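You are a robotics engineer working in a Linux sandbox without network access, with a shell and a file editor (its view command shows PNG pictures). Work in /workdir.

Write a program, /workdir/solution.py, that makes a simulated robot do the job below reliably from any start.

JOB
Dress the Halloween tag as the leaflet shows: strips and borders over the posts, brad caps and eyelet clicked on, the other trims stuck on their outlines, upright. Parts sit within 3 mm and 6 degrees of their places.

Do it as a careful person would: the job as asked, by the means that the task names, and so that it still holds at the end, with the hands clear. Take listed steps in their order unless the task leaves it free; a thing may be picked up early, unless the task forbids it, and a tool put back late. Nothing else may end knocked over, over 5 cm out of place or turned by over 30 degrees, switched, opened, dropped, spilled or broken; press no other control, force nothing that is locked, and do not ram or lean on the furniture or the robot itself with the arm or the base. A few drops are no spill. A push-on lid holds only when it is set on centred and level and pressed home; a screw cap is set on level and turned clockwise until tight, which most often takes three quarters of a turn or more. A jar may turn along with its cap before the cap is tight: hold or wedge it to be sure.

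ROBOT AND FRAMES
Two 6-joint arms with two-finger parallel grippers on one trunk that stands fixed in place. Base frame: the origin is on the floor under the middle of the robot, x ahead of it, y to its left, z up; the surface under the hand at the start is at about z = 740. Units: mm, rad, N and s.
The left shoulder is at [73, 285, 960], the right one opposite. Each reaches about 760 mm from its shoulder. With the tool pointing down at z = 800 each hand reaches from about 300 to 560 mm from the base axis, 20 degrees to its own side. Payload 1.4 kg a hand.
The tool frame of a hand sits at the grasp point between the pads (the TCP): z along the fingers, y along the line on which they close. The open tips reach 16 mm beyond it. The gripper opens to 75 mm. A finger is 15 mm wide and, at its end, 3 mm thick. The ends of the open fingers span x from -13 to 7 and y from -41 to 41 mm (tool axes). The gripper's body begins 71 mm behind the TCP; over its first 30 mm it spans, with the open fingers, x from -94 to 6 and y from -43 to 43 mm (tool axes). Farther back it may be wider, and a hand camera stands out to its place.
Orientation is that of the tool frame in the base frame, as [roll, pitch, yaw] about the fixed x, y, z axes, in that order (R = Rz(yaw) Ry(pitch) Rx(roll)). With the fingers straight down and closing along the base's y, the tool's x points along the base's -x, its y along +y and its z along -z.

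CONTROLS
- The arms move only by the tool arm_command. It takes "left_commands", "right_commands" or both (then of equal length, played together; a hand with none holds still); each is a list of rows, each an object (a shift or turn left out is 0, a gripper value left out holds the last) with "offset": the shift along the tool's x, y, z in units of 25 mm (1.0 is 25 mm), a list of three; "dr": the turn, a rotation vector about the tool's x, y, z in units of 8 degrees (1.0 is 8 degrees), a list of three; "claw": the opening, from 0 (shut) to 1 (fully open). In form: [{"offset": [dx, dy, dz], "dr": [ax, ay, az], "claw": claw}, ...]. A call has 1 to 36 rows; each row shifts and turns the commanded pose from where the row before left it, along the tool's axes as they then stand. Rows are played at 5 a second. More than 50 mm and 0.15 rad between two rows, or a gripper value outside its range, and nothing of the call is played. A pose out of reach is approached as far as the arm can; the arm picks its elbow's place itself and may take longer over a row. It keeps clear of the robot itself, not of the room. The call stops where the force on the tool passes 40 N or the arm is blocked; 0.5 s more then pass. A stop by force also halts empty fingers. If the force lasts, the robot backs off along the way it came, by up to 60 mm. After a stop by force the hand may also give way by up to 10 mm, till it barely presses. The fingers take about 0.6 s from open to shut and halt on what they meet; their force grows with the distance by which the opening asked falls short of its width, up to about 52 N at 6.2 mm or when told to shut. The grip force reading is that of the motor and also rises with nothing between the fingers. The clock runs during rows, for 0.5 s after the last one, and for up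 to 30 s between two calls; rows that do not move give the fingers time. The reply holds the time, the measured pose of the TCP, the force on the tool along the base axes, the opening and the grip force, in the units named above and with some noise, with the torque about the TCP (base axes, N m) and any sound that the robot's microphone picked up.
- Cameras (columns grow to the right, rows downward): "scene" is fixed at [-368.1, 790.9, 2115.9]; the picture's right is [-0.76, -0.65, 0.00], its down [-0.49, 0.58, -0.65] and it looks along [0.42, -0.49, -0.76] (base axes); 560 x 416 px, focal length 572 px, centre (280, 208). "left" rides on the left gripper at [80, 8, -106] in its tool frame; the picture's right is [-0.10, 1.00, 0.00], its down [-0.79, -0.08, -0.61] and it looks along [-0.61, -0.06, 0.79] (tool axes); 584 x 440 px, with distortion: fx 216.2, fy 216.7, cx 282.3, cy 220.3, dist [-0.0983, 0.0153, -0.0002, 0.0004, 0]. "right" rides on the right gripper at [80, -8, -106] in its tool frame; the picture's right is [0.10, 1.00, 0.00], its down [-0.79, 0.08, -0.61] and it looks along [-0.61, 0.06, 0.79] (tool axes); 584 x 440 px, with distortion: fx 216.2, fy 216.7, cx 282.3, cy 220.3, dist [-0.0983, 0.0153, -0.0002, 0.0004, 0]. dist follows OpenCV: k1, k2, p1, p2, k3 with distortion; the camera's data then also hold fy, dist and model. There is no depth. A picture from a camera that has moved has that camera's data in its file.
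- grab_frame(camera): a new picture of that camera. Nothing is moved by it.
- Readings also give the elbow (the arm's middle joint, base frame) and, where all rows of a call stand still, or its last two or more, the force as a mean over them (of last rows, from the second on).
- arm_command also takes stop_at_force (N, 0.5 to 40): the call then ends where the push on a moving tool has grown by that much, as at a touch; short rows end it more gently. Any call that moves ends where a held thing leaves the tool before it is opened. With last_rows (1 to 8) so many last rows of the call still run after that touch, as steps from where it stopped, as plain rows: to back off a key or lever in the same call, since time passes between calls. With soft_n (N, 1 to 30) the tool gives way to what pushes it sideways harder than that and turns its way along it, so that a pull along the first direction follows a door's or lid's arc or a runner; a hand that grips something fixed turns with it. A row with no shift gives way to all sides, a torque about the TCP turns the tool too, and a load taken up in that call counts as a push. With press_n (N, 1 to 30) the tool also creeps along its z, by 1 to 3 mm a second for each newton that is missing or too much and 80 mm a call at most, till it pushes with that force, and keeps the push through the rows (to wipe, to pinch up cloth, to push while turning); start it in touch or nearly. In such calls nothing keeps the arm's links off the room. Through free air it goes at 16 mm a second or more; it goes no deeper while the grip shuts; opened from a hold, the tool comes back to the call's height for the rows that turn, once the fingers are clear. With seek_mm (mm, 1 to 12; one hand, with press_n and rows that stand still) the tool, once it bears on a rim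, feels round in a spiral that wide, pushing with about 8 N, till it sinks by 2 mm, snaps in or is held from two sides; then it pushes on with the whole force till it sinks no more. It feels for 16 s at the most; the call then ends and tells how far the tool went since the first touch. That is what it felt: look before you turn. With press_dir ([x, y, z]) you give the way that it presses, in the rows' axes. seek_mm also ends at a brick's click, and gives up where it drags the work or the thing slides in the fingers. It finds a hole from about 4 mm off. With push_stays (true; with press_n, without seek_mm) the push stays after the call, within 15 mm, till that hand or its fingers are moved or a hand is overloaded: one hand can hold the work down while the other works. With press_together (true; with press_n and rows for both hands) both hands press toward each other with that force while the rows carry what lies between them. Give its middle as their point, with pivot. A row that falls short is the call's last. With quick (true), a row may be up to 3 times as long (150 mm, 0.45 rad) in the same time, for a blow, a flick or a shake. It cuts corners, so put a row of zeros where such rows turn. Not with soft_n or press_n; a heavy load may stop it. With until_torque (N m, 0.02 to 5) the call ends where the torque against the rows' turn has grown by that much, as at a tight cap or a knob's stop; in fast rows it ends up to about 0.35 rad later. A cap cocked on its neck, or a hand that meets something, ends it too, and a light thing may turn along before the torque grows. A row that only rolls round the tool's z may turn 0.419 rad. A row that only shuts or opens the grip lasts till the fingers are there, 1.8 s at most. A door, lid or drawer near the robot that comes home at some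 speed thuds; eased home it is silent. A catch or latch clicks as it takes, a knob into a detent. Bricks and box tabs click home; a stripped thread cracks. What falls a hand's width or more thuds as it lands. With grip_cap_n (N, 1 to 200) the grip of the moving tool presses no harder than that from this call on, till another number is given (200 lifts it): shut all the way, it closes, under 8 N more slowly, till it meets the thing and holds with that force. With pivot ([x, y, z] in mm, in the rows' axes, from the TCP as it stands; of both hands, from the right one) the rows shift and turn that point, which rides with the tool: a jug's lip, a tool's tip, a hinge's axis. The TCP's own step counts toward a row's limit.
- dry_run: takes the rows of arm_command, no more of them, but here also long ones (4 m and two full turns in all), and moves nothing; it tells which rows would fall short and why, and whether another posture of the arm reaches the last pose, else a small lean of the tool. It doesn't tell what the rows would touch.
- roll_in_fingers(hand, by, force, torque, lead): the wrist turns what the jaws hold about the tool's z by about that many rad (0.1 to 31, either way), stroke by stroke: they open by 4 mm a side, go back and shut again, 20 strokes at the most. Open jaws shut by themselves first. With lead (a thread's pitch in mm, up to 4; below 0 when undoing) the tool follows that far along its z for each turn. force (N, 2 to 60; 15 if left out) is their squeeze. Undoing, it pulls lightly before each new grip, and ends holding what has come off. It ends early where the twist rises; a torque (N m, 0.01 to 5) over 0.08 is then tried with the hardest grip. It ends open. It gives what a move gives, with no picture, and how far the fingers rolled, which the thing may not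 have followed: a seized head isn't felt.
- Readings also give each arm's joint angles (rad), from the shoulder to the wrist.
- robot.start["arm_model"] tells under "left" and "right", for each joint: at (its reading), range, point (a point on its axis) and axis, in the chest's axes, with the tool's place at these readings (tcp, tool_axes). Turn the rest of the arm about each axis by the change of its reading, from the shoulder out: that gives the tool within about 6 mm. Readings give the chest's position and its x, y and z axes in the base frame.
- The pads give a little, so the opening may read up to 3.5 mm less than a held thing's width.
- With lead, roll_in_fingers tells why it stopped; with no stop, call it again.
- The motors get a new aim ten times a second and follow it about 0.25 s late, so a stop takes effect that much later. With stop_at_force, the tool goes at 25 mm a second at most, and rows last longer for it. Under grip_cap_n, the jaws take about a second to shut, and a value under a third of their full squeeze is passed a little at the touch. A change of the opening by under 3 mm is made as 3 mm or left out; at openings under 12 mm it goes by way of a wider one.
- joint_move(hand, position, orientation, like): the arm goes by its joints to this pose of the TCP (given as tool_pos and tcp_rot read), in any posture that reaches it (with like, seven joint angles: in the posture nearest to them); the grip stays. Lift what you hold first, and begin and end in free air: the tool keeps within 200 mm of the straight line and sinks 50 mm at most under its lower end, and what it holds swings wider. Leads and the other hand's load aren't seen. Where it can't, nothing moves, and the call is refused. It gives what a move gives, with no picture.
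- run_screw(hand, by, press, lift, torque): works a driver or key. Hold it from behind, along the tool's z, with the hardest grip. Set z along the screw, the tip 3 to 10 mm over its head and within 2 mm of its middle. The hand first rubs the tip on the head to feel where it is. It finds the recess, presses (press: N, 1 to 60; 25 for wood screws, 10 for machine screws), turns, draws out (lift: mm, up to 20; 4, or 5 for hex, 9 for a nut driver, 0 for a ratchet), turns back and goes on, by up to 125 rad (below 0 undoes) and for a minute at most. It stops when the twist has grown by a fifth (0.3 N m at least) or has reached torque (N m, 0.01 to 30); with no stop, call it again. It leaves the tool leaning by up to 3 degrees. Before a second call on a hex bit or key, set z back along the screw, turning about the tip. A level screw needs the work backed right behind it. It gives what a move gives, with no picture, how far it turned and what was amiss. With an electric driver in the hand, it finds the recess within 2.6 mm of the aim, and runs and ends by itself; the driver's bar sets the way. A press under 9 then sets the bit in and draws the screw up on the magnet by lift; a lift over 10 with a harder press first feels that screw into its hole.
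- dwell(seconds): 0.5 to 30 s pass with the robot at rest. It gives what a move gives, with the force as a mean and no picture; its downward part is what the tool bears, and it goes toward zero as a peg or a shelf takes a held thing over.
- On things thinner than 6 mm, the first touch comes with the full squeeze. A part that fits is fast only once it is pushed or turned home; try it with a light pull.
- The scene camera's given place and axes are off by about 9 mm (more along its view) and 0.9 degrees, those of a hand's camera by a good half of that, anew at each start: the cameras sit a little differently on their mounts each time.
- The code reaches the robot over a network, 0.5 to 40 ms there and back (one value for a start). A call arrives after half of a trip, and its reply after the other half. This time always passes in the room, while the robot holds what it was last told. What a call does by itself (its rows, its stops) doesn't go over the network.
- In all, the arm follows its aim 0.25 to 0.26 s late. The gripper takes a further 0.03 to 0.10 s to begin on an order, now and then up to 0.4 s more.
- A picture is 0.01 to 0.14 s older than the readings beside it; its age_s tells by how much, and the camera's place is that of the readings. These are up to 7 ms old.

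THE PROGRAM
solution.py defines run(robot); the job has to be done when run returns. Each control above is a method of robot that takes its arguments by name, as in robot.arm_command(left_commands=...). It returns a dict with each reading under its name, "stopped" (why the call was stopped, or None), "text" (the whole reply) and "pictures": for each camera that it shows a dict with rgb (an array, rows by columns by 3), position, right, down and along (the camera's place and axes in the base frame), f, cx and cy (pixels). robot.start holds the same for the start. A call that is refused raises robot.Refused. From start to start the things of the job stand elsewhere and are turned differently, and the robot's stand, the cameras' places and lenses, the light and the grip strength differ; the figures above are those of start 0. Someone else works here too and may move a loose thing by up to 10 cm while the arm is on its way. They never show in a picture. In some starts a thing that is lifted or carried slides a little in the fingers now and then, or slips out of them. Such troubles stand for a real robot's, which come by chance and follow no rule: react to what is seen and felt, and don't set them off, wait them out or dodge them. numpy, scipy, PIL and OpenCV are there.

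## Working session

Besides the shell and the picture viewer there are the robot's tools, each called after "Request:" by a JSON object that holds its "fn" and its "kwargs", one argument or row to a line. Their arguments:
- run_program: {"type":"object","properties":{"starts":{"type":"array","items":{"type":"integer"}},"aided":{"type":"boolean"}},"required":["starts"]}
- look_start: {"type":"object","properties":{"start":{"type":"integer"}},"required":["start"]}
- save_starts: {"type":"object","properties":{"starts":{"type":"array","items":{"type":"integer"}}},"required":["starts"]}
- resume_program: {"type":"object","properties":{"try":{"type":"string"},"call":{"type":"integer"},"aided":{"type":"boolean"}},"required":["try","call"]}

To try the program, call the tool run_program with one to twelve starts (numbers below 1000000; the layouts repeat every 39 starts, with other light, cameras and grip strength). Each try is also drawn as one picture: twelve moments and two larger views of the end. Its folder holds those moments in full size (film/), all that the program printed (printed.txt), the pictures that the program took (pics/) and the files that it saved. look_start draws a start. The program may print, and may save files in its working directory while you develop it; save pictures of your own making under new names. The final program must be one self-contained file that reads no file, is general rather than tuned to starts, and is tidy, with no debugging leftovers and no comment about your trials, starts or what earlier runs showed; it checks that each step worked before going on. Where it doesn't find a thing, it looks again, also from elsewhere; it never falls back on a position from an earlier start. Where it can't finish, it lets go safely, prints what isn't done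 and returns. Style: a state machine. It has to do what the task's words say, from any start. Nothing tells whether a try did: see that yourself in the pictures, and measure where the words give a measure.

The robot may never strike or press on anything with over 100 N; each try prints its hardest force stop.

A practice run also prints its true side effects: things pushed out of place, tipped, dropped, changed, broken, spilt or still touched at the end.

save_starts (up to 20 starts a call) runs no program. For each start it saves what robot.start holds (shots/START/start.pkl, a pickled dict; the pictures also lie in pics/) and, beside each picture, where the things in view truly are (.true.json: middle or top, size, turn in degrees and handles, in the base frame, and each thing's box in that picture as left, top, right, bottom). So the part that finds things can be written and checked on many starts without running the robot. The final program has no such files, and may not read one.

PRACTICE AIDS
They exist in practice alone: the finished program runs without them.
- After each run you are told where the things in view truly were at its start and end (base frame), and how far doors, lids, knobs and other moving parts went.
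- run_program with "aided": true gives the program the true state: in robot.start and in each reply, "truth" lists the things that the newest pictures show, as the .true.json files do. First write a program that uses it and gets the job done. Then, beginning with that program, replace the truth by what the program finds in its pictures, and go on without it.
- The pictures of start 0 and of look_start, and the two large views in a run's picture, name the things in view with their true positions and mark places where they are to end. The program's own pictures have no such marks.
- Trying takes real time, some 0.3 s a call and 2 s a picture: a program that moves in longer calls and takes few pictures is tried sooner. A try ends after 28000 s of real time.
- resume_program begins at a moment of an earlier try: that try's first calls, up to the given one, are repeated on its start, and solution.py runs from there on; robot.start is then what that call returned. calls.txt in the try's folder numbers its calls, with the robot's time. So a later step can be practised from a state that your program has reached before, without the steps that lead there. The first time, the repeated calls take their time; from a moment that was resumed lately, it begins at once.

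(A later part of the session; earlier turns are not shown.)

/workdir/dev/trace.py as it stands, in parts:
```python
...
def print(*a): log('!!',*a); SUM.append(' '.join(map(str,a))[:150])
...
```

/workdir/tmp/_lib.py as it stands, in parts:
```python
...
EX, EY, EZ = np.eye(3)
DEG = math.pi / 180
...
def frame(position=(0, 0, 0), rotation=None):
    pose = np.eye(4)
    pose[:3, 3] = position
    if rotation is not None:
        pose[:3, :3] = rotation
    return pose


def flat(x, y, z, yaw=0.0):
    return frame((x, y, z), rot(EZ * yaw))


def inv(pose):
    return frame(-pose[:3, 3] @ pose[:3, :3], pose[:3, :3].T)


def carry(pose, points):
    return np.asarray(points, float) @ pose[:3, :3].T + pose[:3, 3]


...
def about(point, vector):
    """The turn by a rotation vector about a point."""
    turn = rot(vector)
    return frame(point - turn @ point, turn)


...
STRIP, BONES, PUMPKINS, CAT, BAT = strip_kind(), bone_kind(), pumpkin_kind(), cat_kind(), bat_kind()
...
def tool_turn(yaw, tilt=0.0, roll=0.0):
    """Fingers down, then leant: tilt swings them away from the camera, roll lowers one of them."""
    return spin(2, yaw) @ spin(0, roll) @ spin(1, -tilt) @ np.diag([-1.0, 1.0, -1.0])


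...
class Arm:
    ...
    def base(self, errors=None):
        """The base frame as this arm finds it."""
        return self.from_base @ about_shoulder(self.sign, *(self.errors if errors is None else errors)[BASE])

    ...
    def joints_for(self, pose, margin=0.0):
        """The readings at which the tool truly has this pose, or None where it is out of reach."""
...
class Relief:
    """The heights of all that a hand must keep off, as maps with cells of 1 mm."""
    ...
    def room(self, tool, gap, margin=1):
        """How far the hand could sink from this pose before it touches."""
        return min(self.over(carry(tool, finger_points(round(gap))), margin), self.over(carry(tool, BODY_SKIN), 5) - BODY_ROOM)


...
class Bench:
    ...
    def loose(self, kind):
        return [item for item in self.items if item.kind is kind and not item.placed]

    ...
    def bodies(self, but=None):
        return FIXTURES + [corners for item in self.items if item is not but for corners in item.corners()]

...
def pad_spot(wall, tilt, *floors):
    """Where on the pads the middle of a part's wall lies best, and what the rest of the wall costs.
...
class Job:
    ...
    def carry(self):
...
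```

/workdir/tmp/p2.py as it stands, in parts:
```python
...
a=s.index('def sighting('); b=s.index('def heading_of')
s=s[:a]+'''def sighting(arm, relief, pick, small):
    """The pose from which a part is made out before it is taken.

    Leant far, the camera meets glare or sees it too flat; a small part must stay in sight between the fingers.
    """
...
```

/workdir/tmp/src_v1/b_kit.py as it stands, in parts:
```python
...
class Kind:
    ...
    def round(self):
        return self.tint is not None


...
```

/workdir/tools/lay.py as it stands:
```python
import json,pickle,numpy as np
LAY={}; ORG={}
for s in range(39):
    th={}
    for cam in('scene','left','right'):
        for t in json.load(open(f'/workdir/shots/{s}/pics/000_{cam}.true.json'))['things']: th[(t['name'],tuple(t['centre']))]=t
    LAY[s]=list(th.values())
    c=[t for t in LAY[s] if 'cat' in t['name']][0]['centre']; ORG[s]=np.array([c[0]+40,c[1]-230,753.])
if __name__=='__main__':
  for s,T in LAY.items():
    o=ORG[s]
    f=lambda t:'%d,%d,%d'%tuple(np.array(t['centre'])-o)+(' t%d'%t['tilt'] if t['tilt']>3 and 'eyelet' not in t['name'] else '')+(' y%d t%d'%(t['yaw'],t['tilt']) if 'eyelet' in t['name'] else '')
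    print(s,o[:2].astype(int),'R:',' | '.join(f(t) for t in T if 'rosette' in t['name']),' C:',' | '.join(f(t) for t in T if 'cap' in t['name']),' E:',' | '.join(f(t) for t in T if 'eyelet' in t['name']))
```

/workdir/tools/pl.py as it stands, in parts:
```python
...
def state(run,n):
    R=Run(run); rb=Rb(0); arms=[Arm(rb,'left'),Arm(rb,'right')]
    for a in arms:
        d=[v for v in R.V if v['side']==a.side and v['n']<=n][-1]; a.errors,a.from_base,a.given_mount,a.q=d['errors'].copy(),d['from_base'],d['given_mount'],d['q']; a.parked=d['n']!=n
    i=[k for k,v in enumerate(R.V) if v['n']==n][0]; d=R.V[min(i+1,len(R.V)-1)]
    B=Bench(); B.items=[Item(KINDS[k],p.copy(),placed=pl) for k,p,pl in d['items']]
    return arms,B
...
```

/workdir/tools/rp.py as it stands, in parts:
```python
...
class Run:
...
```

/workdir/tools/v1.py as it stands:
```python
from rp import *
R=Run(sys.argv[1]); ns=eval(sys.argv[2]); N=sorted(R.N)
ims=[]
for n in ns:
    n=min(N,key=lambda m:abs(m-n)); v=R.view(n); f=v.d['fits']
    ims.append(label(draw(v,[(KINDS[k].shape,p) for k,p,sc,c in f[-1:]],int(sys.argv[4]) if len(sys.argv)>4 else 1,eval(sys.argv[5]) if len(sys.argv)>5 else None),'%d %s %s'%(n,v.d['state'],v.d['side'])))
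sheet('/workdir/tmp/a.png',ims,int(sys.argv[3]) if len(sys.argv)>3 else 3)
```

View /workdir/tmp/a.png

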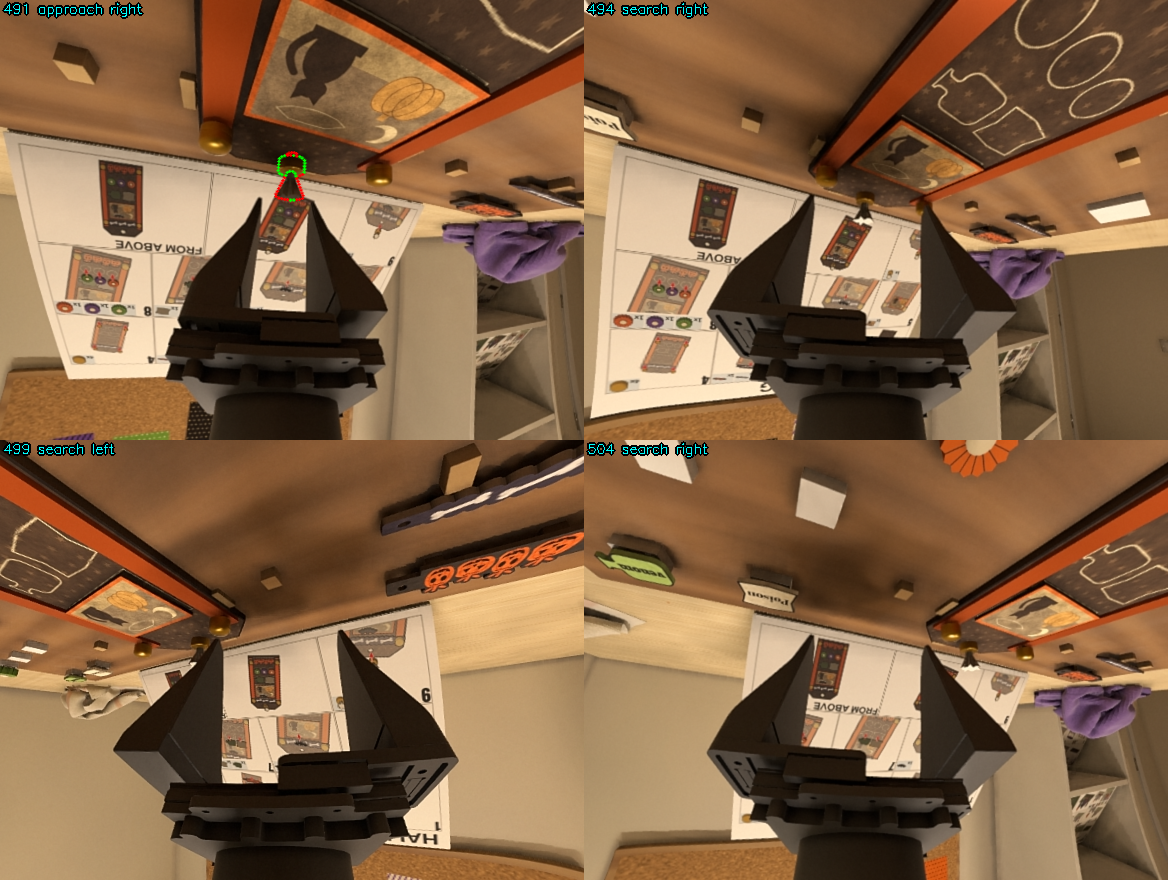

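```bash
cd /workdir/tools && python v1.py 049_start550 "[111,117,122,127,129,140]" 2 2 "(300,190)"; cd ..; sed -n '/class Fit/,/def scan/p' src/c_vision.py
```

```text
class Fit:
    pose: np.ndarray        # in the tag's frame
    cov: np.ndarray         # in the thing's own axes
    score: float            # share of the probes in view that found their edge
    count: int              # how many did
    weakest: float = 0.0    # that share among those that face along x, or along y

    @property
    def sure(self):
        return self.score > 0.45 and self.weakest > 0.35 and self.count >= 15


class View:
    """One picture of a hand camera, with the camera's place and what stands in its way."""

    def __init__(self, picture):
        self.rgb = np.asarray(picture["rgb"], np.float32)
        self.focal = np.array([picture["f"], picture.get("fy", picture["f"])])
        self.centre = np.array([picture["cx"], picture["cy"]]) - 0.5
        self.dist = np.array(picture.get("dist", np.zeros(5)), float)
        self.pose, self.anchored = np.eye(4), False     # anchored: the tag has told the pose
        self.hand, self.things = [], []                 # bodies with their poses

    def heed(self, things):
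        self.things = things

    def project(self, points):
        local = carry(inv(self.pose), points)
        xy = local[..., :2] / np.maximum(local[..., 2:], 1.0)
        x, y = xy[..., :1], xy[..., 1:]
        r2 = np.minimum(x * x + y * y, 9)
        k1, k2, p1, p2, k3 = self.dist
        xy = xy * (1 + r2 * (k1 + r2 * (k2 + r2 * k3)))
        xy += np.concatenate([2 * p1 * x * y + p2 * (r2 + 2 * x * x), 2 * p2 * x * y + p1 * (r2 + 2 * y * y)], -1)
        return np.where(local[..., 2:] > 5, xy * self.focal + self.centre, -1e4)

    def rays(self, pixels):
        matrix = np.array([[self.focal[0], 0, self.centre[0]], [0, self.focal[1], self.centre[1]], [0, 0, 1]])
        xy = cv2.undistortPointsIter(np.reshape(pixels, (-1, 1, 2)).astype(float), matrix, self.dist,
                                     None, None, (3, 20, 1e-6)).reshape(-1, 2)
        return unit(at_height(xy, 1) @ self.pose[:3, :3].T)

    def on_plane(self, pixels, z):
        eye, rays = self.pose[:3, 3], self.rays(pixels)
        return eye + rays * ((z - eye[2]) / np.minimum(rays[:, 2], -1e-3))[:, None]

    def reach(self, pose, mm):
        """How many pixels to search for a thing that may be so far from this pose."""
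        point = pose[:3, 3]
        return np.clip(mm * np.linalg.norm(self.project(point + np.eye(3)) - self.project(point), ord=2), 2.5, 9)

    def layers(self):
        """The colours, and what must be added to make the brightness as blurred as the camera makes the hues."""
        luma = self.rgb @ LUMA
        return np.dstack([self.rgb, cv2.GaussianBlur(luma, (0, 0), SOFT) - luma])

    def sample(self, pixels, soft=False):
        pixels = np.asarray(pixels, np.float32)
        values = cv2.remap(self.layers, pixels.reshape(len(pixels), -1, 2), None, cv2.INTER_CUBIC,
                           borderMode=cv2.BORDER_REPLICATE).reshape(*pixels.shape[:-1], 4)
        return values[..., :3] + values[..., 3:] * soft

    def sees(self, points, margin=1.0):
        pixels = self.project(points)
        seen = (pixels > 4).all(1) & (pixels < np.array(self.rgb.shape[1::-1]) - 5).all(1)
        eye = self.pose[:3, 3]
        rays = unit(points - eye)
        for solid, pose in self.hand + self.things:
            toward = carry(pose, solid.centre) - eye
            near = seen & ((rays @ toward) ** 2 > toward @ toward - (solid.radius + 2 * margin) ** 2)
            if near.any():
                back = inv(pose)
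                seen[near] = ~solid.hides(carry(back, eye), carry(back, points[near]), margin)
        return seen

    def silhouette(self, solid, pose):
        """Probes round the outline that a convex body shows."""
        pixels = self.project(carry(pose, solid.corners))
        local = carry(inv(self.pose) @ pose, solid.corners)
        if (local[:, 2] < 5).any():
            return NO_PROBES
        order = cv2.convexHull((local[:, :2] / local[:, 2:]).astype(np.float32), returnPoints=False).ravel()
        order = np.r_[order, order[0]]
        corners = solid.corners[order]
        run = np.r_[0, np.cumsum(np.linalg.norm(np.diff(pixels[order], axis=0), axis=1))]
        count = int(np.clip(run[-1] / 3, 16, 160))
        marks = (np.arange(count) + 0.5) / count * run[-1]
        points = np.stack([np.interp(marks, run, corners[:, k]) for k in range(3)], 1)
        along = unit(np.diff(corners, axis=0))[np.searchsorted(run, marks) - 1]
        outward = unit(np.cross(along, points - carry(inv(pose), self.pose[:3, 3])))
        return probe_rows(points, along, outward, solid.tint)

    def probes(self, shape, pose):
        """The shape's probes that this picture should show."""
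        eye = carry(inv(pose), self.pose[:3, 3])
        rim = shape.rim.copy()
        rim[((eye - rim[:, :3]) * rim[:, 6:9]).sum(1) > 0, 2] = shape.foot
        groups = [rim, shape.marks[shape.marks[:, 2] < eye[2]] if shape.facing_up else shape.marks]
        if eye[2] < -0.35 * norm(eye):
            groups.append(shape.beneath)
        for solid in shape.solids:
            rows = self.silhouette(solid, pose)
            for other in shape.solids:
                if other is not solid:
                    rows = rows[~other.hides(eye, rows[:, :3], 0.3 if other.tint is solid.tint else -0.3)]
            groups.append(rows)
        rows = np.concatenate(groups)
        return rows[self.sees(carry(pose, rows[:, :3]))] if len(rows) else rows

    def measure(self, rows, pose, reach):
        """Look for each probe's edge across its line, up to reach pixels away.

        Gives the offsets in pixels, their rates of change with the pose and with the blooming
        of edges, the contrasts, and which probes were fit to be used.
        """
        points, turn = carry(pose, rows[:, :3]), pose[:3, :3]
        pixels = self.project(points)
        rate = np.stack([self.project(points + 0.05 * axis) - pixels for axis in turn.T], -1) / 0.05
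        along = unit(np.einsum("nij,nj->ni", rate, rows[:, 3:6]))
        across = np.c_[along[:, 1], -along[:, 0]]
        scale = np.einsum("ni,nij,nj->n", across, rate, rows[:, 6:9])
        across *= np.sign(scale)[:, None]
        width, room = rows[:, 12] * abs(scale), rows[:, 13] * abs(scale)
        pitch = np.maximum(np.maximum(0.5, width / 5), reach / 12)
        half = int(math.ceil(reach / max(0.5, reach / 12))) + 1
        offsets = np.arange(-half - 6, half + 7) * pitch[:, None]
        line = pixels[:, None] + offsets[..., None] * across[:, None]
        hue_only = abs(rows[:, 9:12].sum(1))[:, None, None] < 0.1
        profile = sum(self.sample(line + side * along[:, None], hue_only) for side in (-0.8, 0, 0.8)) / 3 + 12
        signal = np.log(np.maximum(profile, 1)) if reach > 3 else profile / profile.mean(1, keepdims=True)
        windows = np.lib.stride_tricks.sliding_window_view(signal, 13, 1)
        change = np.einsum("nsck,nk->nsc", windows, np.where(rows[:, 12:13] > 0, LINE_FILTER, STEP_FILTER))
        answer = np.einsum("nsc,nc->ns", change, rows[:, 9:12])
        glare = profile[:, 6:-6].min(2).max(1) > 205
        either = np.maximum(answer, change.mean(2) * 0.7)
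        answer = np.where((glare & (rows[:, 9] > 0))[:, None], either, answer)
        left, middle, right, offsets = answer[:, :-2], answer[:, 1:-1], answer[:, 2:], offsets[:, 7:-7]
        peaks = (middle >= left) & (middle > right) & (abs(offsets) <= np.minimum(reach + 0.5, room)[:, None])
        merit = np.where(peaks, middle * np.exp(-0.5 * (offsets / reach) ** 2), -1)
        pick = np.arange(len(rows)), merit.argmax(1)
        bend = np.minimum(left[pick] - 2 * middle[pick] + right[pick], -1e-9)
        offset = offsets[pick] + pitch * np.clip(0.5 * (left[pick] - right[pick]) / bend, -1, 1)
        gradient = np.einsum("ni,nij->nj", across, rate)
        usable = room >= min(reach, 8)
        contrast = np.where((merit[pick] > 0) & usable, middle[pick], 0)
        return offset, np.c_[gradient, np.cross(rows[:, :3], gradient), width == 0], contrast, usable

    def fit(self, shape, guess, cov, reach=5.0, start=None):
        """Move a shape from its guessed pose, with that covariance, onto its edges in the picture."""
        pose, prior = guess if start is None else start, np.linalg.inv(block_diag(cov, BLOOM ** 2))
        reaches = np.geomspace(reach, 1.5, 2 + int(2.2 * math.log(reach / 1.5)))
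        for reach in reaches:
            rows = self.probes(shape, pose)
            if len(rows) < 6:
                return Fit(guess, cov, 0.0, 0)
            offset, rate, contrast, usable = self.measure(rows, pose, reach)
            trust = np.clip(contrast / shape.contrast - 0.5, 0, 1)
            moved, step = np.r_[untwist(inv(guess) @ pose), 0], np.zeros(7)
            for slack in np.geomspace(reach, max(0.3, reach / 6), 5):
                miss = offset - rate @ step
                weight = trust / (1 + (miss / slack) ** 2) ** 2
                weight *= min(1, 60 / (weight.sum() + 1e-9)) / max(0.35, reach / 5) ** 2
                known = prior + rate.T @ (rate * weight[:, None])
                step = np.linalg.solve(known, rate.T @ (weight * offset) - prior @ moved)
            pose = pose @ twist(step[:6])
        found = (abs(offset - rate @ step) < 0.8) & (contrast > shape.contrast * 0.7)
        facing = rows[:, 6:8] ** 2
        return Fit(pose, np.linalg.inv(known)[:6, :6], found.sum() / max(usable.sum(), 1), int(found.sum()),
                   ((found @ facing + 1) / (usable @ facing + 1)).min())

    def best_fit(self, shape, guess, cov, reach):
        """The best of the fits from the guess and from poses that are a little off it."""
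        def merit(fit):
            moved = untwist(inv(guess) @ fit.pose)
            return (fit.score + fit.weakest / 2) * min(fit.count, 30) - 0.25 * moved @ np.linalg.solve(cov, moved)

        points, steps = self.probes(shape, guess)[:, :3], 1.2 * np.linalg.cholesky(cov).T
        pixels, starts = self.project(carry(guess, points)), [guess]
        for start in (guess @ twist(step) for step in (*steps, *-steps)):
            starts += [start] * bool((abs(self.project(carry(start, points)) - pixels) > 2).any())
        return max([self.fit(shape, guess, cov, reach), *(self.fit(shape, guess, cov, 2.3, start) for start in starts)], key=merit)

    def section(self, plane, half, step):
        """A square of the x-y plane of this pose as a picture in log colour, and where it is in view."""
        count = 4 * int(half / step / 4 + 1)
        axis = np.arange(-count, count + 1, 4) * step
        coarse = carry(plane, at_height(np.stack(np.meshgrid(axis, axis, indexing="ij"), -1).reshape(-1, 2), 0))
        layers = np.c_[self.project(coarse), self.sees(coarse, 2.0)].reshape(len(axis), -1, 3).astype(np.float32)
        layers = cv2.warpAffine(layers, np.eye(2, 3) * 4, (2 * count + 1,) * 2)
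        return np.log(np.maximum(self.sample(layers[..., :2]), 0) + 12), layers[..., 2] > 0.99

    def shadow(self, plane, size, step, bodies):
        """The cells of such a section in which these bodies show."""
        mask, back = np.zeros((size, size), np.uint8), inv(plane)
        eye = carry(back, self.pose[:3, 3])
        for corners in bodies:
            corners = carry(back, corners)
            cells = (eye + (corners - eye) / np.maximum(1 - corners[:, 2:] / eye[2], 0.05))[:, :2] / step + size // 2
            cv2.fillConvexPoly(mask, cv2.convexHull(np.round(cells[:, ::-1] * 8).astype(np.int32)), 1, shift=3)
        return mask

    def scan(self, shape, centre, half, z, yaws, step=1.25, count=3):
```

View /workdir/tmp/a.png

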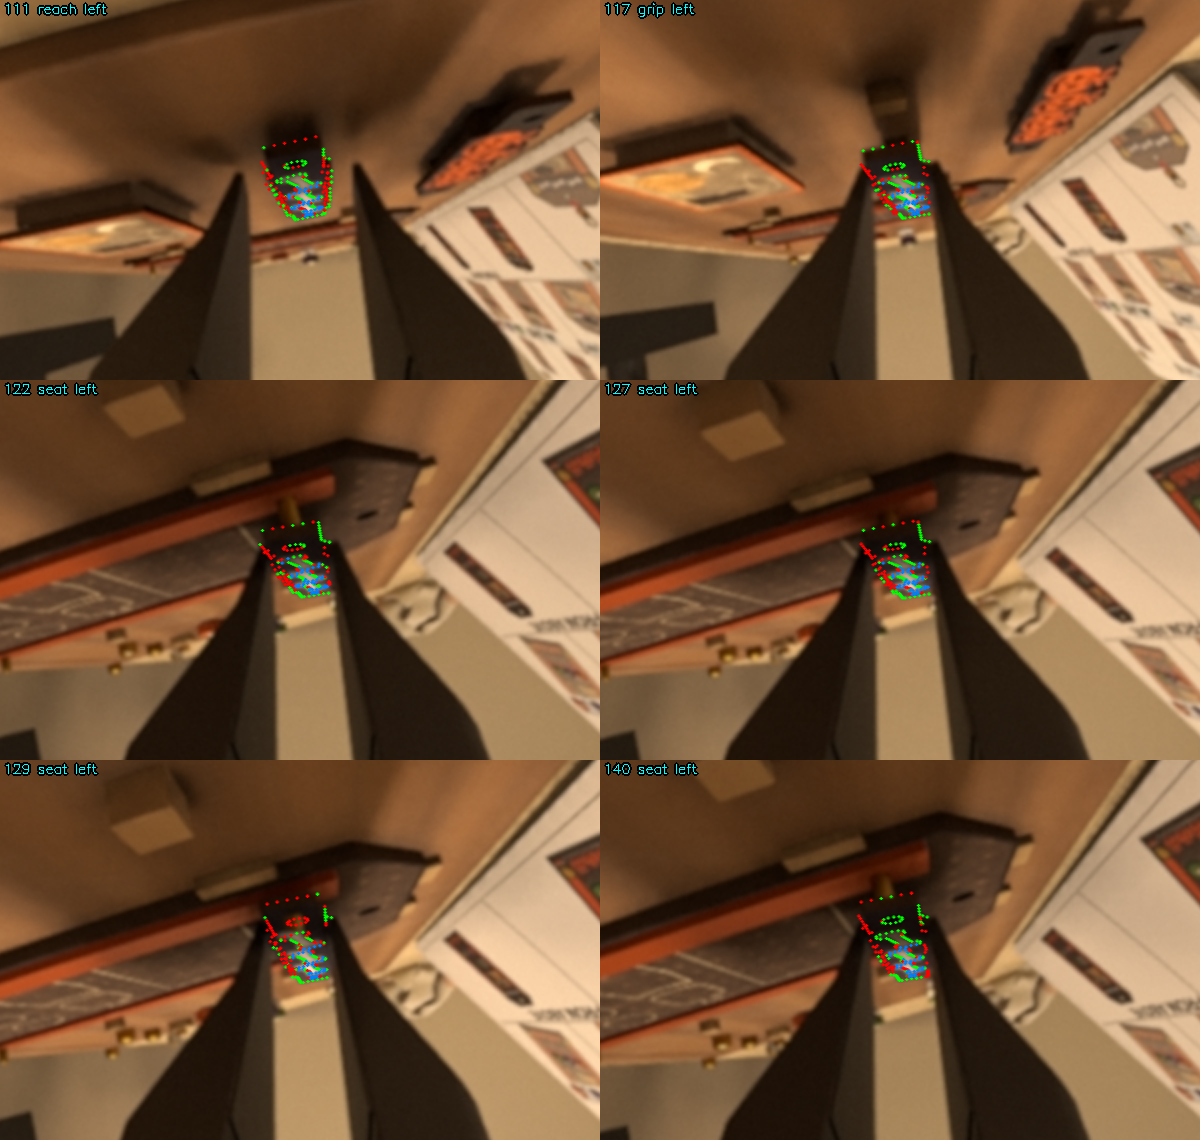

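```bash
cd /workdir && for s in 550 562 571; do grep -h "APPROACH bone\|APPROACH pump\|SEAT goal \[76. *-\?0\. \|SEAT goal \[-100\. *-\?0\. \|!!" runs/049_start$s/trace.txt | cut -c1-140 | head -12; done; cd tools && cat > h1.py <<'E'
from pl import *
for run,n in (('049_start550',104),('049_start562',None),('049_start555',115),('049_start571',None)):
    R=Run(run)
    if n is None: n=[v['n'] for v in R.V if v['held']=='bone border'][0]
    arms,B=state(run,n); it=B.loose(BONES)[0]; rel=Relief(B.bodies(but=it)); print(run,[a.base()[:3,3] for a in arms])
    for arm in arms:
      for gy in (27,51):
        out=[]
        for flip in (-90,90):
          for tilt in (-33,-26,-17,-8,0,16,28,34,39,44):
            y=gy*-arm.sign
            spot,c=pad_spot(BONES.wall,tilt,(tilt,2.5))
            turn=tool_turn(flip*DEG,tilt*DEG,0); hold=frame((0,y,1.5)-turn@spot,turn)
            for sl in range(0,26):
                T=flat(76,0,6)@about((0,0,0),EY*-sl*DEG)@hold
                q=arm.joints_for(T,0.02)
                if q is not None and q[2]>0.78:
                    out.append('%d/%d:%d(q6 %.0f,r%.0f)'%(flip,tilt,sl,q[5]/DEG,rel.room(T,27,1))); break
        print(' ',arm.side,gy,' '.join(out))
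E
python h1.py
```

```text
[101 t126 r189 c18] APPROACH bone border left at [ 33.6 262.6  14.7] -90/44/7 gap 34 cost 11.8 to POSTS [76.  0.  3.]
[120 t166 r231 c20] SEAT goal [76.   0.   6.1] -92/44/12 open 27
!! Setback in seat: the bone border does not go over its posts
[262 t312 r610 c43] APPROACH bone border left at [ 32.6 248.7  16.8] 90/-26/-10 gap 34 cost 13.2 to POSTS [76.  0.  3.]
[284 t358 r679 c45] SEAT goal [76.   0.   7.1] 90/-26/-16 open 27
[298 t378 r728 c48] APPROACH pumpkin border left at [ 96.  281.4  14.6] -90/16/13 gap 26 cost 15.2 to NONE [ 35. 230.   3.]
[320 t409 r777 c49] APPROACH pumpkin border left at [ 34.1 238.8  16.9] -90/8/4 gap 43 cost 4.4 to POSTS [-100.    0.    3.]
[336 t429 r813 c50] SEAT goal [-100.     0.     4.5] -90/8/4 open 40
!! The brad cap is not where it was.
!! The brad cap is not where it was.
[94 t119 r178 c18] APPROACH bone border left at [ 33.6 262.6  14.3] -90/48/7 gap 34 cost 13.3 to POSTS [76.  0.  3.]
[116 t163 r230 c20] SEAT goal [76.   0.   7.6] -90/47/16 open 24
!! Setback in seat: the bone border does not go over its posts
!! No bone border is in reach; looking again.
!! No bone border is in reach; looking again.
!! DEV skip bone border
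[245 t331 r609 c64] APPROACH pumpkin border left at [ 96.3 280.   13.2] 90/0/-13 gap 26 cost 14.0 to NONE [ 35. 230.   3.]
[272 t371 r672 c65] APPROACH pumpkin border left at [ 35.  239.8  18.7] -90/22/0 gap 43 cost 4.6 to POSTS [-100.    0.    3.]
[288 t398 r720 c66] SEAT goal [-100.     0.     4.5] -90/22/0 open 40
!! The brad cap is not where it was.
!! The brad cap is not where it was.
!! Setback in seat: the brad cap does not go over its posts
[112 t140 r208 c19] APPROACH bone border left at [ 33.5 261.6  15.2] -90/39/7 gap 34 cost 10.6 to POSTS [76.  0.  3.]
[133 t182 r253 c21] SEAT goal [76.   0.   7.5] -91/39/11 open 27
!! Setback in seat: the bone border does not go over its posts
!! No bone border is in reach; looking again.
!! No bone border is in reach; looking again.
!! DEV skip bone border
[307 t404 r812 c88] APPROACH pumpkin border left at [ 96.3 280.   13.2] 90/0/-13 gap 26 cost 13.0 to NONE [ 35. 230.   3.]
[311 t415 r823 c88] APPROACH pumpkin border left at [ 95.3 179.6  14.4] 90/-9/-13 gap 30 cost 8.9 to NONE [ 35. 230.   3.]
[333 t443 r879 c89] APPROACH pumpkin border left at [ 35.  239.8  19. ] -90/16/0 gap 43 cost 4.1 to POSTS [-100.    0.    3.]
[354 t476 r924 c90] SEAT goal [-100.     0.     4.5] -90/8/2 open 40
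!! No brad cap is in reach; looking again.
!! No brad cap is in reach; looking again.
049_start550 [array([-510.06,   11.06, -757.16]), array([-546.55,   17.66, -752.63])]
  left 27 -90/28:20(q6 -62,r-0) -90/34:17(q6 -62,r0) -90/39:16(q6 -63,r0) -90/44:14(q6 -62,r1) 90/-33:14(q6 110,r-1) 90/-26:16(q6 111,r1) 90/-17:18(q6 112,r-0) 90/-8:21(q6 115,r-1) 90/0:24(q6 117,r-2)
  left 51 -90/16:23(q6 -62,r-6) -90/28:17(q6 -64,r-4) -90/34:15(q6 -65,r-3) -90/39:14(q6 -65,r-3) -90/44:12(q6 -65,r-3) 90/-33:13(q6 108,r-3) 90/-26:14(q6 109,r-3) 90/-17:16(q6 110,r-4) 90/-8:18(q6 112,r-4) 90/0:21(q6 115,r-5)
  right 27 -90/-33:19(q6 105,r-4) -90/-26:19(q6 106,r-0) -90/-17:21(q6 108,r-1) -90/-8:23(q6 110,r-1) -90/0:25(q6 112,r-2) 90/28:22(q6 -67,r-1) 90/34:20(q6 -67,r-1) 90/39:19(q6 -68,r-0) 90/44:17(q6 -68,r0)
  right 51 -90/-33:18(q6 103,r-4) -90/-26:18(q6 104,r-4) -90/-17:19(q6 106,r-4) -90/-8:21(q6 108,r-4) -90/0:23(q6 110,r-5) 90/16:24(q6 -67,r-5) 90/28:20(q6 -69,r-4) 90/34:18(q6 -70,r-4) 90/39:17(q6 -70,r-3) 90/44:16(q6 -70,r-3)
049_start562 [array([-509.96,   60.79, -758.87]), array([-521.89,   67.04, -753.13])]
  left 27 -90/28:24(q6 -61,r-2) -90/34:21(q6 -61,r-1) -90/39:19(q6 -61,r-0) -90/44:16(q6 -60,r1) 90/-33:16(q6 113,r-2) 90/-26:18(q6 113,r-0) 90/-17:21(q6 115,r-1) 90/-8:25(q6 117,r-2)
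  left 51 -90/28:21(q6 -62,r-5) -90/34:18(q6 -62,r-4) -90/39:16(q6 -62,r-3) -90/44:14(q6 -62,r-3) 90/-33:14(q6 111,r-3) 90/-26:15(q6 111,r-3) 90/-17:18(q6 113,r-4) 90/-8:21(q6 115,r-5)
  right 27 -90/-33:12(q6 100,r1) -90/-26:12(q6 101,r2) -90/-17:13(q6 103,r1) -90/-8:14(q6 105,r1) -90/0:16(q6 107,r1) -90/16:22(q6 114,r-1) 90/0:25(q6 -64,r-2) 90/16:17(q6 -69,r0) 90/28:13(q6 -71,r1) 90/34:12(q6 -72,r2) 90/39:11(q6 -73,r2) 90/44:10(q6 -73,r2)
  right 51 -90/-33:11(q6 97,r-5) -90/-26:11(q6 98,r-2) -90/-17:12(q6 100,r-2) -90/-8:13(q6 103,r-2) -90/0:14(q6 105,r-2) -90/16:19(q6 111,r-4) 90/0:22(q6 -66,r-5) 90/16:15(q6 -71,r-3) 90/28:12(q6 -74,r-2) 90/34:11(q6 -75,r-2) 90/39:10(q6 -76,r-1) 90/44:10(q6 -77,r-1)
049_start555 [array([-539.13,   11.53, -754.62]), array([-508.3 ,    8.71, -756.55])]
  left 27 -90/28:24(q6 -65,r-2) -90/34:22(q6 -66,r-1) -90/39:20(q6 -66,r-1) -90/44:18(q6 -66,r-0) 90/-33:20(q6 107,r-4) 90/-26:20(q6 108,r-1) 90/-17:22(q6 110,r-1) 90/-8:25(q6 112,r-2)
  left 51 -90/28:21(q6 -67,r-5) -90/34:19(q6 -68,r-5) -90/39:18(q6 -68,r-5) -90/44:16(q6 -68,r-4) 90/-33:18(q6 105,r-4) 90/-26:18(q6 106,r-4) 90/-17:20(q6 108,r-5) 90/-8:22(q6 110,r-6) 90/0:25(q6 112,r-6)
  right 27 -90/-33:10(q6 106,r2) -90/-26:11(q6 107,r2) -90/-17:13(q6 108,r1) -90/-8:15(q6 111,r1) -90/0:18(q6 113,r0) 90/16:20(q6 -64,r-1) 90/28:15(q6 -66,r1) 90/34:12(q6 -66,r2) 90/39:11(q6 -66,r2) 90/44:9(q6 -67,r2)
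  right 51 -90/-33:9(q6 103,r-2) -90/-26:9(q6 104,r-2) -90/-17:11(q6 106,r-2) -90/-8:13(q6 108,r-3) -90/0:16(q6 110,r-3) 90/16:17(q6 -66,r-4) 90/28:13(q6 -68,r-3) 90/34:11(q6 -69,r-2) 90/39:9(q6 -69,r-2) 90/44:8(q6 -69,r-1)
049_start571 [array([-501.17,    9.5 , -762.88]), array([-470.99,    9.48, -757.9 ])]
  left 27 -90/16:24(q6 -61,r-2) -90/28:18(q6 -62,r0) -90/34:15(q6 -63,r1) -90/39:13(q6 -63,r1) -90/44:12(q6 -63,r2) 90/-33:12(q6 110,r1) 90/-26:13(q6 110,r1) 90/-17:15(q6 112,r1) 90/-8:18(q6 114,r-0) 90/0:21(q6 116,r-1)
  left 51 -90/16:21(q6 -63,r-5) -90/28:15(q6 -64,r-4) -90/34:13(q6 -65,r-3) -90/39:11(q6 -65,r-2) -90/44:10(q6 -66,r-2) 90/-33:10(q6 107,r-2) 90/-26:11(q6 108,r-2) 90/-17:13(q6 110,r-3) 90/-8:16(q6 112,r-4) 90/0:19(q6 114,r-5)
  right 27 -90/-33:7(q6 110,r3) -90/-26:8(q6 111,r3) -90/-17:10(q6 113,r2) -90/-8:13(q6 115,r1) 90/16:18(q6 -59,r-0) 90/28:12(q6 -61,r2) 90/34:10(q6 -62,r2) 90/39:8(q6 -62,r3) 90/44:7(q6 -62,r3)
  right 51 -90/-33:6(q6 107,r-1) -90/-26:7(q6 108,r-1) -90/-17:9(q6 110,r-1) -90/-8:11(q6 112,r-2) -90/0:14(q6 115,r-3) 90/0:24(q6 -57,r-5) 90/16:15(q6 -61,r-3) 90/28:10(q6 -63,r-2) 90/34:8(q6 -64,r-1) 90/39:7(q6 -65,r-1) 90/44:6(q6 -65,r-1)
```

```bash
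cd /workdir/tools && cat > h2.py <<'E'
from pl import *
from lay import ORG
import re
for d in sorted(glob.glob('/workdir/runs/049*')):
    run=d.split('/')[-1]; R=Run(run); org=ORG[int(run[9:])%39]; s=run
    for n in ([v['n'] for v in R.V if v['held']=='bone border'] or [115])[0],R.V[-1]['n']:
        arms,B=state(run,n)
        s+=' | '+' '.join('%s %s o%s'%(a.side[0],np.round(carry(a.base(),(60,-300*a.sign,960))+org-(60,-300*a.sign,960)),np.round(a.errors[1:4]/DEG)) for a in arms)
    print(s)
E
python h2.py; cat > h3.py <<'E'
from pl import *
from lay import ORG
arms,B=state('049_start550',104); it=B.loose(BONES)[0]; rel=Relief(B.bodies(but=it))
for org in ((540,-15,753),(540,-65,753),(540,85,753),(540,135,753)):
  print(org)
  for arm in arms:
    arm.errors*=0; arm.from_base=inv(frame(org))
    for q3 in (0.8,0.65):
      for gy in (27,):
        out=[]
        for flip in (-90,90):
          for tilt in (-33,-26,-17,-8,0,16,28,34,39,44):
            y=gy*-arm.sign
            spot,c=pad_spot(BONES.wall,tilt,(tilt,2.5))
            turn=tool_turn(flip*DEG,tilt*DEG,0); hold=frame((0,y,1.5)-turn@spot,turn)
            for sl in range(0,21):
                T=flat(76,0,6)@about((0,0,0),EY*-sl*DEG)@hold
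                q=arm.joints_for(T,0.02)
                if q is not None and q[2]>q3:
                    out.append('%d:%d(%.0f)'%(tilt,sl,q[5]/DEG)); break
        print(' ',arm.side,q3,' '.join(out))
E
python h3.py
```

```text
049_start548 | l [-3. -0. -2.] o[-0.  0. -1.] r [ 6.  2. -3.] o[ 2. -1.  2.] | l [-4.  0. -1.] o[ 0. -0. -1.] r [ 7.  3. -5.] o[ 0. -0.  2.]
049_start550 | l [ 2. -0. -4.] o[ 1.  0. -0.] r [-20.  -0.   0.] o[ 0. -1. -5.] | l [ 1.  0. -2.] o[ 1.  0. -0.] r [-19.   0.   4.] o[ 0.  0. -5.]
049_start553 | l [-7. -2. -5.] o[ 1. -0. -1.] r [4. 2. 3.] o[ 0.  1. -1.] | l [-8. -2. -3.] o[ 1. -1. -1.] r [4. 1. 0.] o[ 0.  1. -0.]
049_start555 | l [-17.   3.  -3.] o[ 2. -3. -2.] r [13. -2. -1.] o[ 1. -0.  2.] | l [-16.   2.  -1.] o[ 0. -1. -3.] r [11. -2. -3.] o[ 1. -1.  3.]
049_start560 | l [ -1. -10.   0.] o[ 1.  1. -1.] r [16. -1.  2.] o[1. 0. 3.] | l [-1. -9.  0.] o[ 1.  0. -0.] r [17. -1.  1.] o[ 1. -0.  3.]
049_start561 | l [ 3.  0. -4.] o[0. 1. 1.] r [-28.  -3.   2.] o[ 1. -1. -6.] | l [ 2.  1. -3.] o[ 1. -0.  1.] r [-27.  -3.   0.] o[ 0. -1. -6.]
049_start562 | l [11.  2. -7.] o[ 1. -1.  3.] r [-0.  4.  1.] o[-0.  1. -2.] | l [10.  1. -2.] o[ 1. -1.  3.] r [-1.  3. -0.] o[ 0.  0. -1.]
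049_start563 | l [12. -2. -2.] o[0. 1. 2.] r [7. 4. 1.] o[-0.  1. -0.] | l [12. -2. -2.] o[0. 0. 2.] r [ 6.  5. -0.] o[0. 1. 0.]
049_start565 | l [ 7.  1. -5.] o[-0.  1.  1.] r [-2.  3.  2.] o[-1.  1. -2.] | l [ 6.  2. -4.] o[ 0. -0.  1.] r [-3.  3. -2.] o[-0.  0. -1.]
049_start569 | l [11. -2. -6.] o[-0.  1.  2.] r [9. 0. 0.] o[0. 0. 1.] | l [ 9. -1. -6.] o[-0. -0.  3.] r [ 8. -0. -3.] o[ 0. -0.  2.]
049_start571 | l [ 8. -3. -9.] o[ 1. -1.  3.] r [21. -3. -2.] o[ 4. -0.  5.] | l [ 4.  0. -1.] o[ 4. -2.  3.] r [22. -1. -9.] o[ 1. -1.  6.]
049_start581 | l [-0. -3. -3.] o[ 0.  0. -0.] r [ 3.  2. -2.] o[ 0. -0. -1.] | l [ 0. -2. -3.] o[-0.  0. -0.] r [ 2.  2. -1.] o[ 0.  0. -0.]
(540, -15, 753)
  left 0.8 28:20(-64) 34:18(-64) 39:16(-65) 44:14(-64) -33:15(108) -26:16(109) -17:18(111)
  left 0.65 28:18(-64) 34:15(-64) 39:14(-64) 44:12(-64) -33:12(109) -26:14(109) -17:16(111) -8:19(113)
  right 0.8 -33:13(105) -26:14(106) -17:16(108) -8:18(110) 28:17(-66) 34:15(-67) 39:14(-67) 44:12(-68)
  right 0.65 -33:11(105) -26:11(106) -17:13(108) -8:16(110) 0:18(112) 16:20(-64) 28:15(-66) 34:13(-67) 39:11(-67) 44:10(-67)
(540, -65, 753)
  left 0.8 44:19(-61) -33:20(113)
  left 0.65 39:19(-61) 44:17(-60) -33:17(113) -26:18(114)
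  right 0.8 -33:12(100) -26:12(101) -17:13(103) -8:14(105) 0:16(107) 16:17(-69) 28:14(-71) 34:12(-72) 39:11(-73) 44:10(-73)
  right 0.65 -33:9(100) -26:9(101) -17:10(103) -8:12(105) 0:14(107) 16:20(114) 16:15(-69) 28:11(-71) 34:10(-72) 39:9(-73) 44:8(-73)
(540, 85, 753)
  left 0.8 16:16(-71) 28:12(-73) 34:11(-74) 39:10(-75) 44:10(-76) -33:11(97) -26:11(99) -17:12(101) -8:13(103) 0:15(105) 16:20(112)
  left 0.65 0:20(-66) 16:14(-70) 28:10(-73) 34:9(-74) 39:8(-75) 44:7(-76) -33:9(97) -26:9(99) -17:9(101) -8:11(103) 0:13(105) 16:18(112)
  right 0.8 
  right 0.65 -33:19(115) 44:19(-59)
(540, 135, 753)
  left 0.8 0:18(-71) 16:13(-75) 28:11(-79) 34:10(-80) 39:10(-81) 44:9(-83) -33:12(91) -26:11(93) -17:11(95) -8:11(98) 0:12(100) 16:16(106)
  left 0.65 -8:19(-68) 0:15(-71) 16:11(-75) 28:8(-79) 34:8(-80) 39:7(-81) 44:7(-83) -33:9(91) -26:8(93) -17:8(95) -8:9(98) 0:10(100) 16:14(106) 28:18(112)
  right 0.8 
  right 0.65 
```

```bash
cd /workdir && for s in 562 550; do echo "=== $s"; awk '/APPROACH brad/{f=1} f{print}' runs/049_start$s/trace.txt | grep  "APPROACH\|!!\|confirm\|SEAT\|call\|CLICK \$\|LAY\|fault" | grep -v SLOW | cut -c1-140 | head -48; done
```

```text
=== 562
[297 t408 r739 c66] APPROACH brad cap right at [ 119.6 -137.9   13.5] 15/39/0 gap 30 cost 6.1 to CLICK [76. 50.  6.]
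     confirm False brad cap [ 123.7 -136.8   -5. ] lean 0 yaw 3 
!! The brad cap is not where it was.
[305 t425 r759 c68] APPROACH brad cap right at [ 121.7 -137.2   13.5] -15/39/0 gap 30 cost 6.2 to CLICK [76. 50.  6.]
     confirm False brad cap [ 125.8 -138.3   -5.1] lean 0 yaw 131 
!! The brad cap is not where it was.
[311 t434 r771 c69] APPROACH brad cap right at [ 121.8 -140.7   13.5] 45/39/0 gap 30 cost 6.8 to CLICK [76. 50.  6.]
     confirm True brad cap [ 123.8 -137.4   -5.1] lean 0 yaw 92 
[331 t456 r800 c70] SEAT goal [76. 50.  6.] 30/39/0 open 27
[353 t478 r871 c70] CLICK 
   call 355 ['heard: snap'] None
[358 t486 r892 c70] APPROACH brad cap right at [ -45.  -193.9   13.7] 0/34/0 gap 30 cost 5.1 to CLICK [ 76. -50.   6.]
     confirm True brad cap [ -42.3 -194.5   -5.1] lean 0 yaw -82 
[376 t509 r932 c71] SEAT goal [ 76. -50.   6.] 30/30/0 open 27
   call 377 ['heard: pop'] None
!! Setback in seat: the brad cap does not go over its posts
[491 t618 r1258 c73] LAY goal [  20.  -120.    -4.7] 60/31/0 open 27
[497 t626 r1270 c73] APPROACH brad cap right at [  15.9 -122.9   13.6] 60/34/0 gap 30 cost 5.7 to CLICK [ 76. -50.   6.]
     confirm True brad cap [  17.3 -120.    -5.1] lean 0 yaw 154 
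[515 t649 r1306 c74] SEAT goal [ 76. -50.   6.] 0/30/0 open 27
[524 t658 r1321 c74] CLICK 
   call 526 ['heard: snap'] None
[529 t666 r1340 c76] APPROACH brad cap left at [-205.7   78.7    3.9] -45/48/0 gap 30 cost 18.9 to NONE [-153.9   67.8    2.8]
     confirm True brad cap [-199.8   73.2   -1. ] lean 180 yaw -54 
[551 t703 r1383 c77] LAY goal [-153.9   67.8    3.7] -150/-37/0 open 27
[558 t712 r1396 c77] APPROACH brad cap left at [-143.9   73.5   13.2] 30/-26/0 gap 30 cost 12.6 to NONE [-150.   70.   -5.]
     confirm True brad cap [-155.9   67.3    2.8] lean 90 yaw 33 
[579 t747 r1439 c78] LAY goal [-150.    70.    -2.7] -45/49/0 open 27
[586 t756 r1451 c78] APPROACH brad cap left at [-154.8   74.4   13. ] -45/8/0 gap 30 cost 2.7 to CLICK [-100.   50.    6.]
     confirm True brad cap [-154.1   73.1   -5. ] lean 0 yaw 78 
[603 t781 r1485 c79] SEAT goal [-100.   50.    6.] 45/0/0 open 27
=== 550
[350 t444 r841 c50] APPROACH brad cap left at [ -93.1 -176.4   13.5] -60/39/0 gap 30 cost 6.0 to CLICK [76. 50.  6.]
     confirm False brad cap [ -91.  -180.1   -5. ] lean 0 yaw -104 
!! The brad cap is not where it was.
[358 t459 r861 c51] APPROACH brad cap left at [ -95.2 -178.2   13. ] -30/44/0 gap 30 cost 7.1 to CLICK [76. 50.  6.]
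     confirm False brad cap [ -91.1 -180.5   -5. ] lean 0 yaw 170 
!! The brad cap is not where it was.
[368 t482 r885 c52] APPROACH brad cap right at [ -96.3 -182.1   12.6] 15/48/0 gap 30 cost 7.5 to CLICK [76. 50.  6.]
     confirm True brad cap [ -91.5 -180.2   -5.1] lean 0 yaw -44 
[390 t511 r936 c53] SEAT goal [76. 50.  6.] 30/49/0 open 27
[399 t520 r957 c53] CLICK 
   call 401 ['heard: snap'] None
[404 t528 r977 c53] APPROACH brad cap right at [ -94.3 -233.3   13.5] 15/39/0 gap 30 cost 5.6 to CLICK [ 76. -50.   6.]
     confirm True brad cap [ -91.5 -233.1   -5.1] lean 0 yaw 108 
[422 t554 r1014 c54] SEAT goal [ 76. -50.   6.] 15/39/0 open 27
[441 t572 r1048 c54] CLICK 
   call 443 ['heard: snap'] None
[446 t579 r1065 c54] APPROACH brad cap right at [-172.8 -307.6   13.7] 0/16/0 gap 30 cost 3.1 to CLICK [-100.   50.    6.]
     confirm True brad cap [-175.6 -308.4   -5. ] lean 0 yaw 143 
[461 t600 r1099 c55] SEAT goal [-100.   50.    6.] 45/17/0 open 27
[469 t608 r1116 c55] CLICK 
   call 471 ['heard: snap'] None
[474 t615 r1129 c57] APPROACH brad cap right at [-115.4 -352.9    3.8] -15/48/0 gap 30 cost 18.4 to NONE [-153.9  -67.8    2.8]
     confirm True brad cap [-107.9 -356.3   -1. ] lean 180 yaw -29 
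[495 t649 r1174 c58] LAY goal [-153.9  -67.8    3.7] 150/-37/0 open 27
[501 t657 r1187 c58] APPROACH brad cap right at [-143.9  -73.5   13.2] -30/-26/0 gap 30 cost 12.8 to NONE [-150.  -70.   -5.]
     confirm True brad cap [-153.9  -70.4    2.8] lean 90 yaw -28 
[520 t690 r1224 c59] LAY goal [-150.   -70.    -2.7] 30/49/0 open 27
[526 t697 r1233 c60] APPROACH brad cap right at [-150.   -72.1   13.1] 30/8/0 gap 30 cost 2.6 to CLICK [-100.  -50.    6.]
     confirm True brad cap [-149.9  -72.3   -5. ] lean 0 yaw 135 
[541 t719 r1262 c60] SEAT goal [-100.  -50.    6.] 30/0/0 open 27
[549 t727 r1278 c60] CLICK 
   call 551 ['heard: snap'] None
[554 t734 r1290 c61] APPROACH cat picture left at [-40.  262.1  19.7] -90/48/0 gap 68 cost 14.4 to GLUE [33.  0.  0.]
     confirm True cat picture [-39.4 231.    3.1] lean 1 yaw 0 
[580 t769 r1329 c62] LAY goal [33.  0.  0.] -90/47/0 open 60
     fault cat picture 0.24 
     fault cat picture 0.63 
```

```bash
cd /workdir && grep -h -o "heard: [a-z ]*" runs/04*/trace.txt | sort | uniq -c; for f in $(grep -l "pop" runs/04*/trace.txt); do echo $f; grep -v "steer\|SLOW\|   fit\|   look" $f | grep -B4 -A2 "pop" | cut -c1-140; done; awk '/APPROACH brad/{f=1} f{print}' runs/049_start562/trace.txt | sed -n '/^\[353/,/^\[376/p' | grep -v steer | cut -c1-140; cd tools;  python v1.py 049_start562 "[352,376,379,383]" 2 1
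```

```text
      1 heard: pop
    181 heard: snap
runs/049_start562/trace.txt
     hold True [ 5.7 -0.  18.2] anchors [ -41.6 -194.5   16.9] gap 14.9 
[373 t503 r919 c71] CARRY 
     hold False [ 5.7 -0.  18.2] anchors [ 75.2 -50.1  28.8] gap 14.9 
[376 t509 r932 c71] SEAT goal [ 76. -50.   6.] 30/30/0 open 27
   call 377 ['heard: pop'] None
     hold True [ 5.8  0.  18.2] anchors [ 75.9 -49.9  13.6] gap 14.9 
     hold False [ 5.8  0.  18.2] anchors [ 76.3 -49.9  13.1] gap 14.8 
[353 t478 r871 c70] CLICK 
   call 355 ['heard: snap'] None
[355 t482 r885 c70] RELEASE 
[358 t486 r892 c70] CHOOSE bra(-199,72,179) bra(-204,-73,0) bra(-42,-193,0) eye(-102,-148,91) ora(20,-170,0) gre(2,-280,21) pur(19,-231,0)
[358 t486 r892 c70] APPROACH brad cap right at [ -45.  -193.9   13.7] 0/34/0 gap 30 cost 5.1 to CLICK [ 76. -50.   6.]
   look #361 r tag=0.75/319 d[ 0.6 -0.2 -0.1] tool [ -41.1 -194.2   38.4] 0/22/0
     confirm True brad cap [ -42.3 -194.5   -5.1] lean 0 yaw -82 
[361 t490 r897 c70] REACH 
   look #368 r tag=0.74/248 d[ 0.4 -0.1 -0.1] tool [ -45.5 -194.9   14. ] 0/28/0
     fit brad cap 0.48/0.52/12 moved [-0.6  0.4 -0. ] -> [ -42.9 -194.1   -5.1] lean 0.1 yaw -0.0
[369 t498 r906 c70] GRIP 
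   look #373 r tag=0.79/309 d[ 0.5 -0.5 -0.8] tool [ -45.  -194.5   35.7] 0/28/0
     fit brad cap 1.00/1.00/14 moved [0.8 0.1 0.3] -> [ -41.1 -194.4   16.7] lean 0.5 yaw 0.1
     fit brad cap 1.00/1.00/15 moved [ 0.4 -0.   0.5] -> [ -41.6 -194.5   16.9] lean 1.6 yaw 0.0
     hold True [ 5.7 -0.  18.2] anchors [ -41.6 -194.5   16.9] gap 14.9 
[373 t503 r919 c71] CARRY 
   look #376 r tag=0.81/345 d[-0.1  0.1  0. ] tool [ 71.8 -52.2  47.4] 30/30/1
     fit brad cap 0.87/0.91/13 moved [ 0.2 -0.1  0.2] -> [ 75.4 -50.2  29. ] lean 0.3 yaw 29.9
     fit brad cap 1.00/1.00/14 moved [ 0.4 -0.   0.3] -> [ 75.6 -50.1  29. ] lean 2.9 yaw 29.8
     hold False [ 5.7 -0.  18.2] anchors [ 75.2 -50.1  28.8] gap 14.9 
[376 t509 r932 c71] SEAT goal [ 76. -50.   6.] 30/30/0 open 27
```

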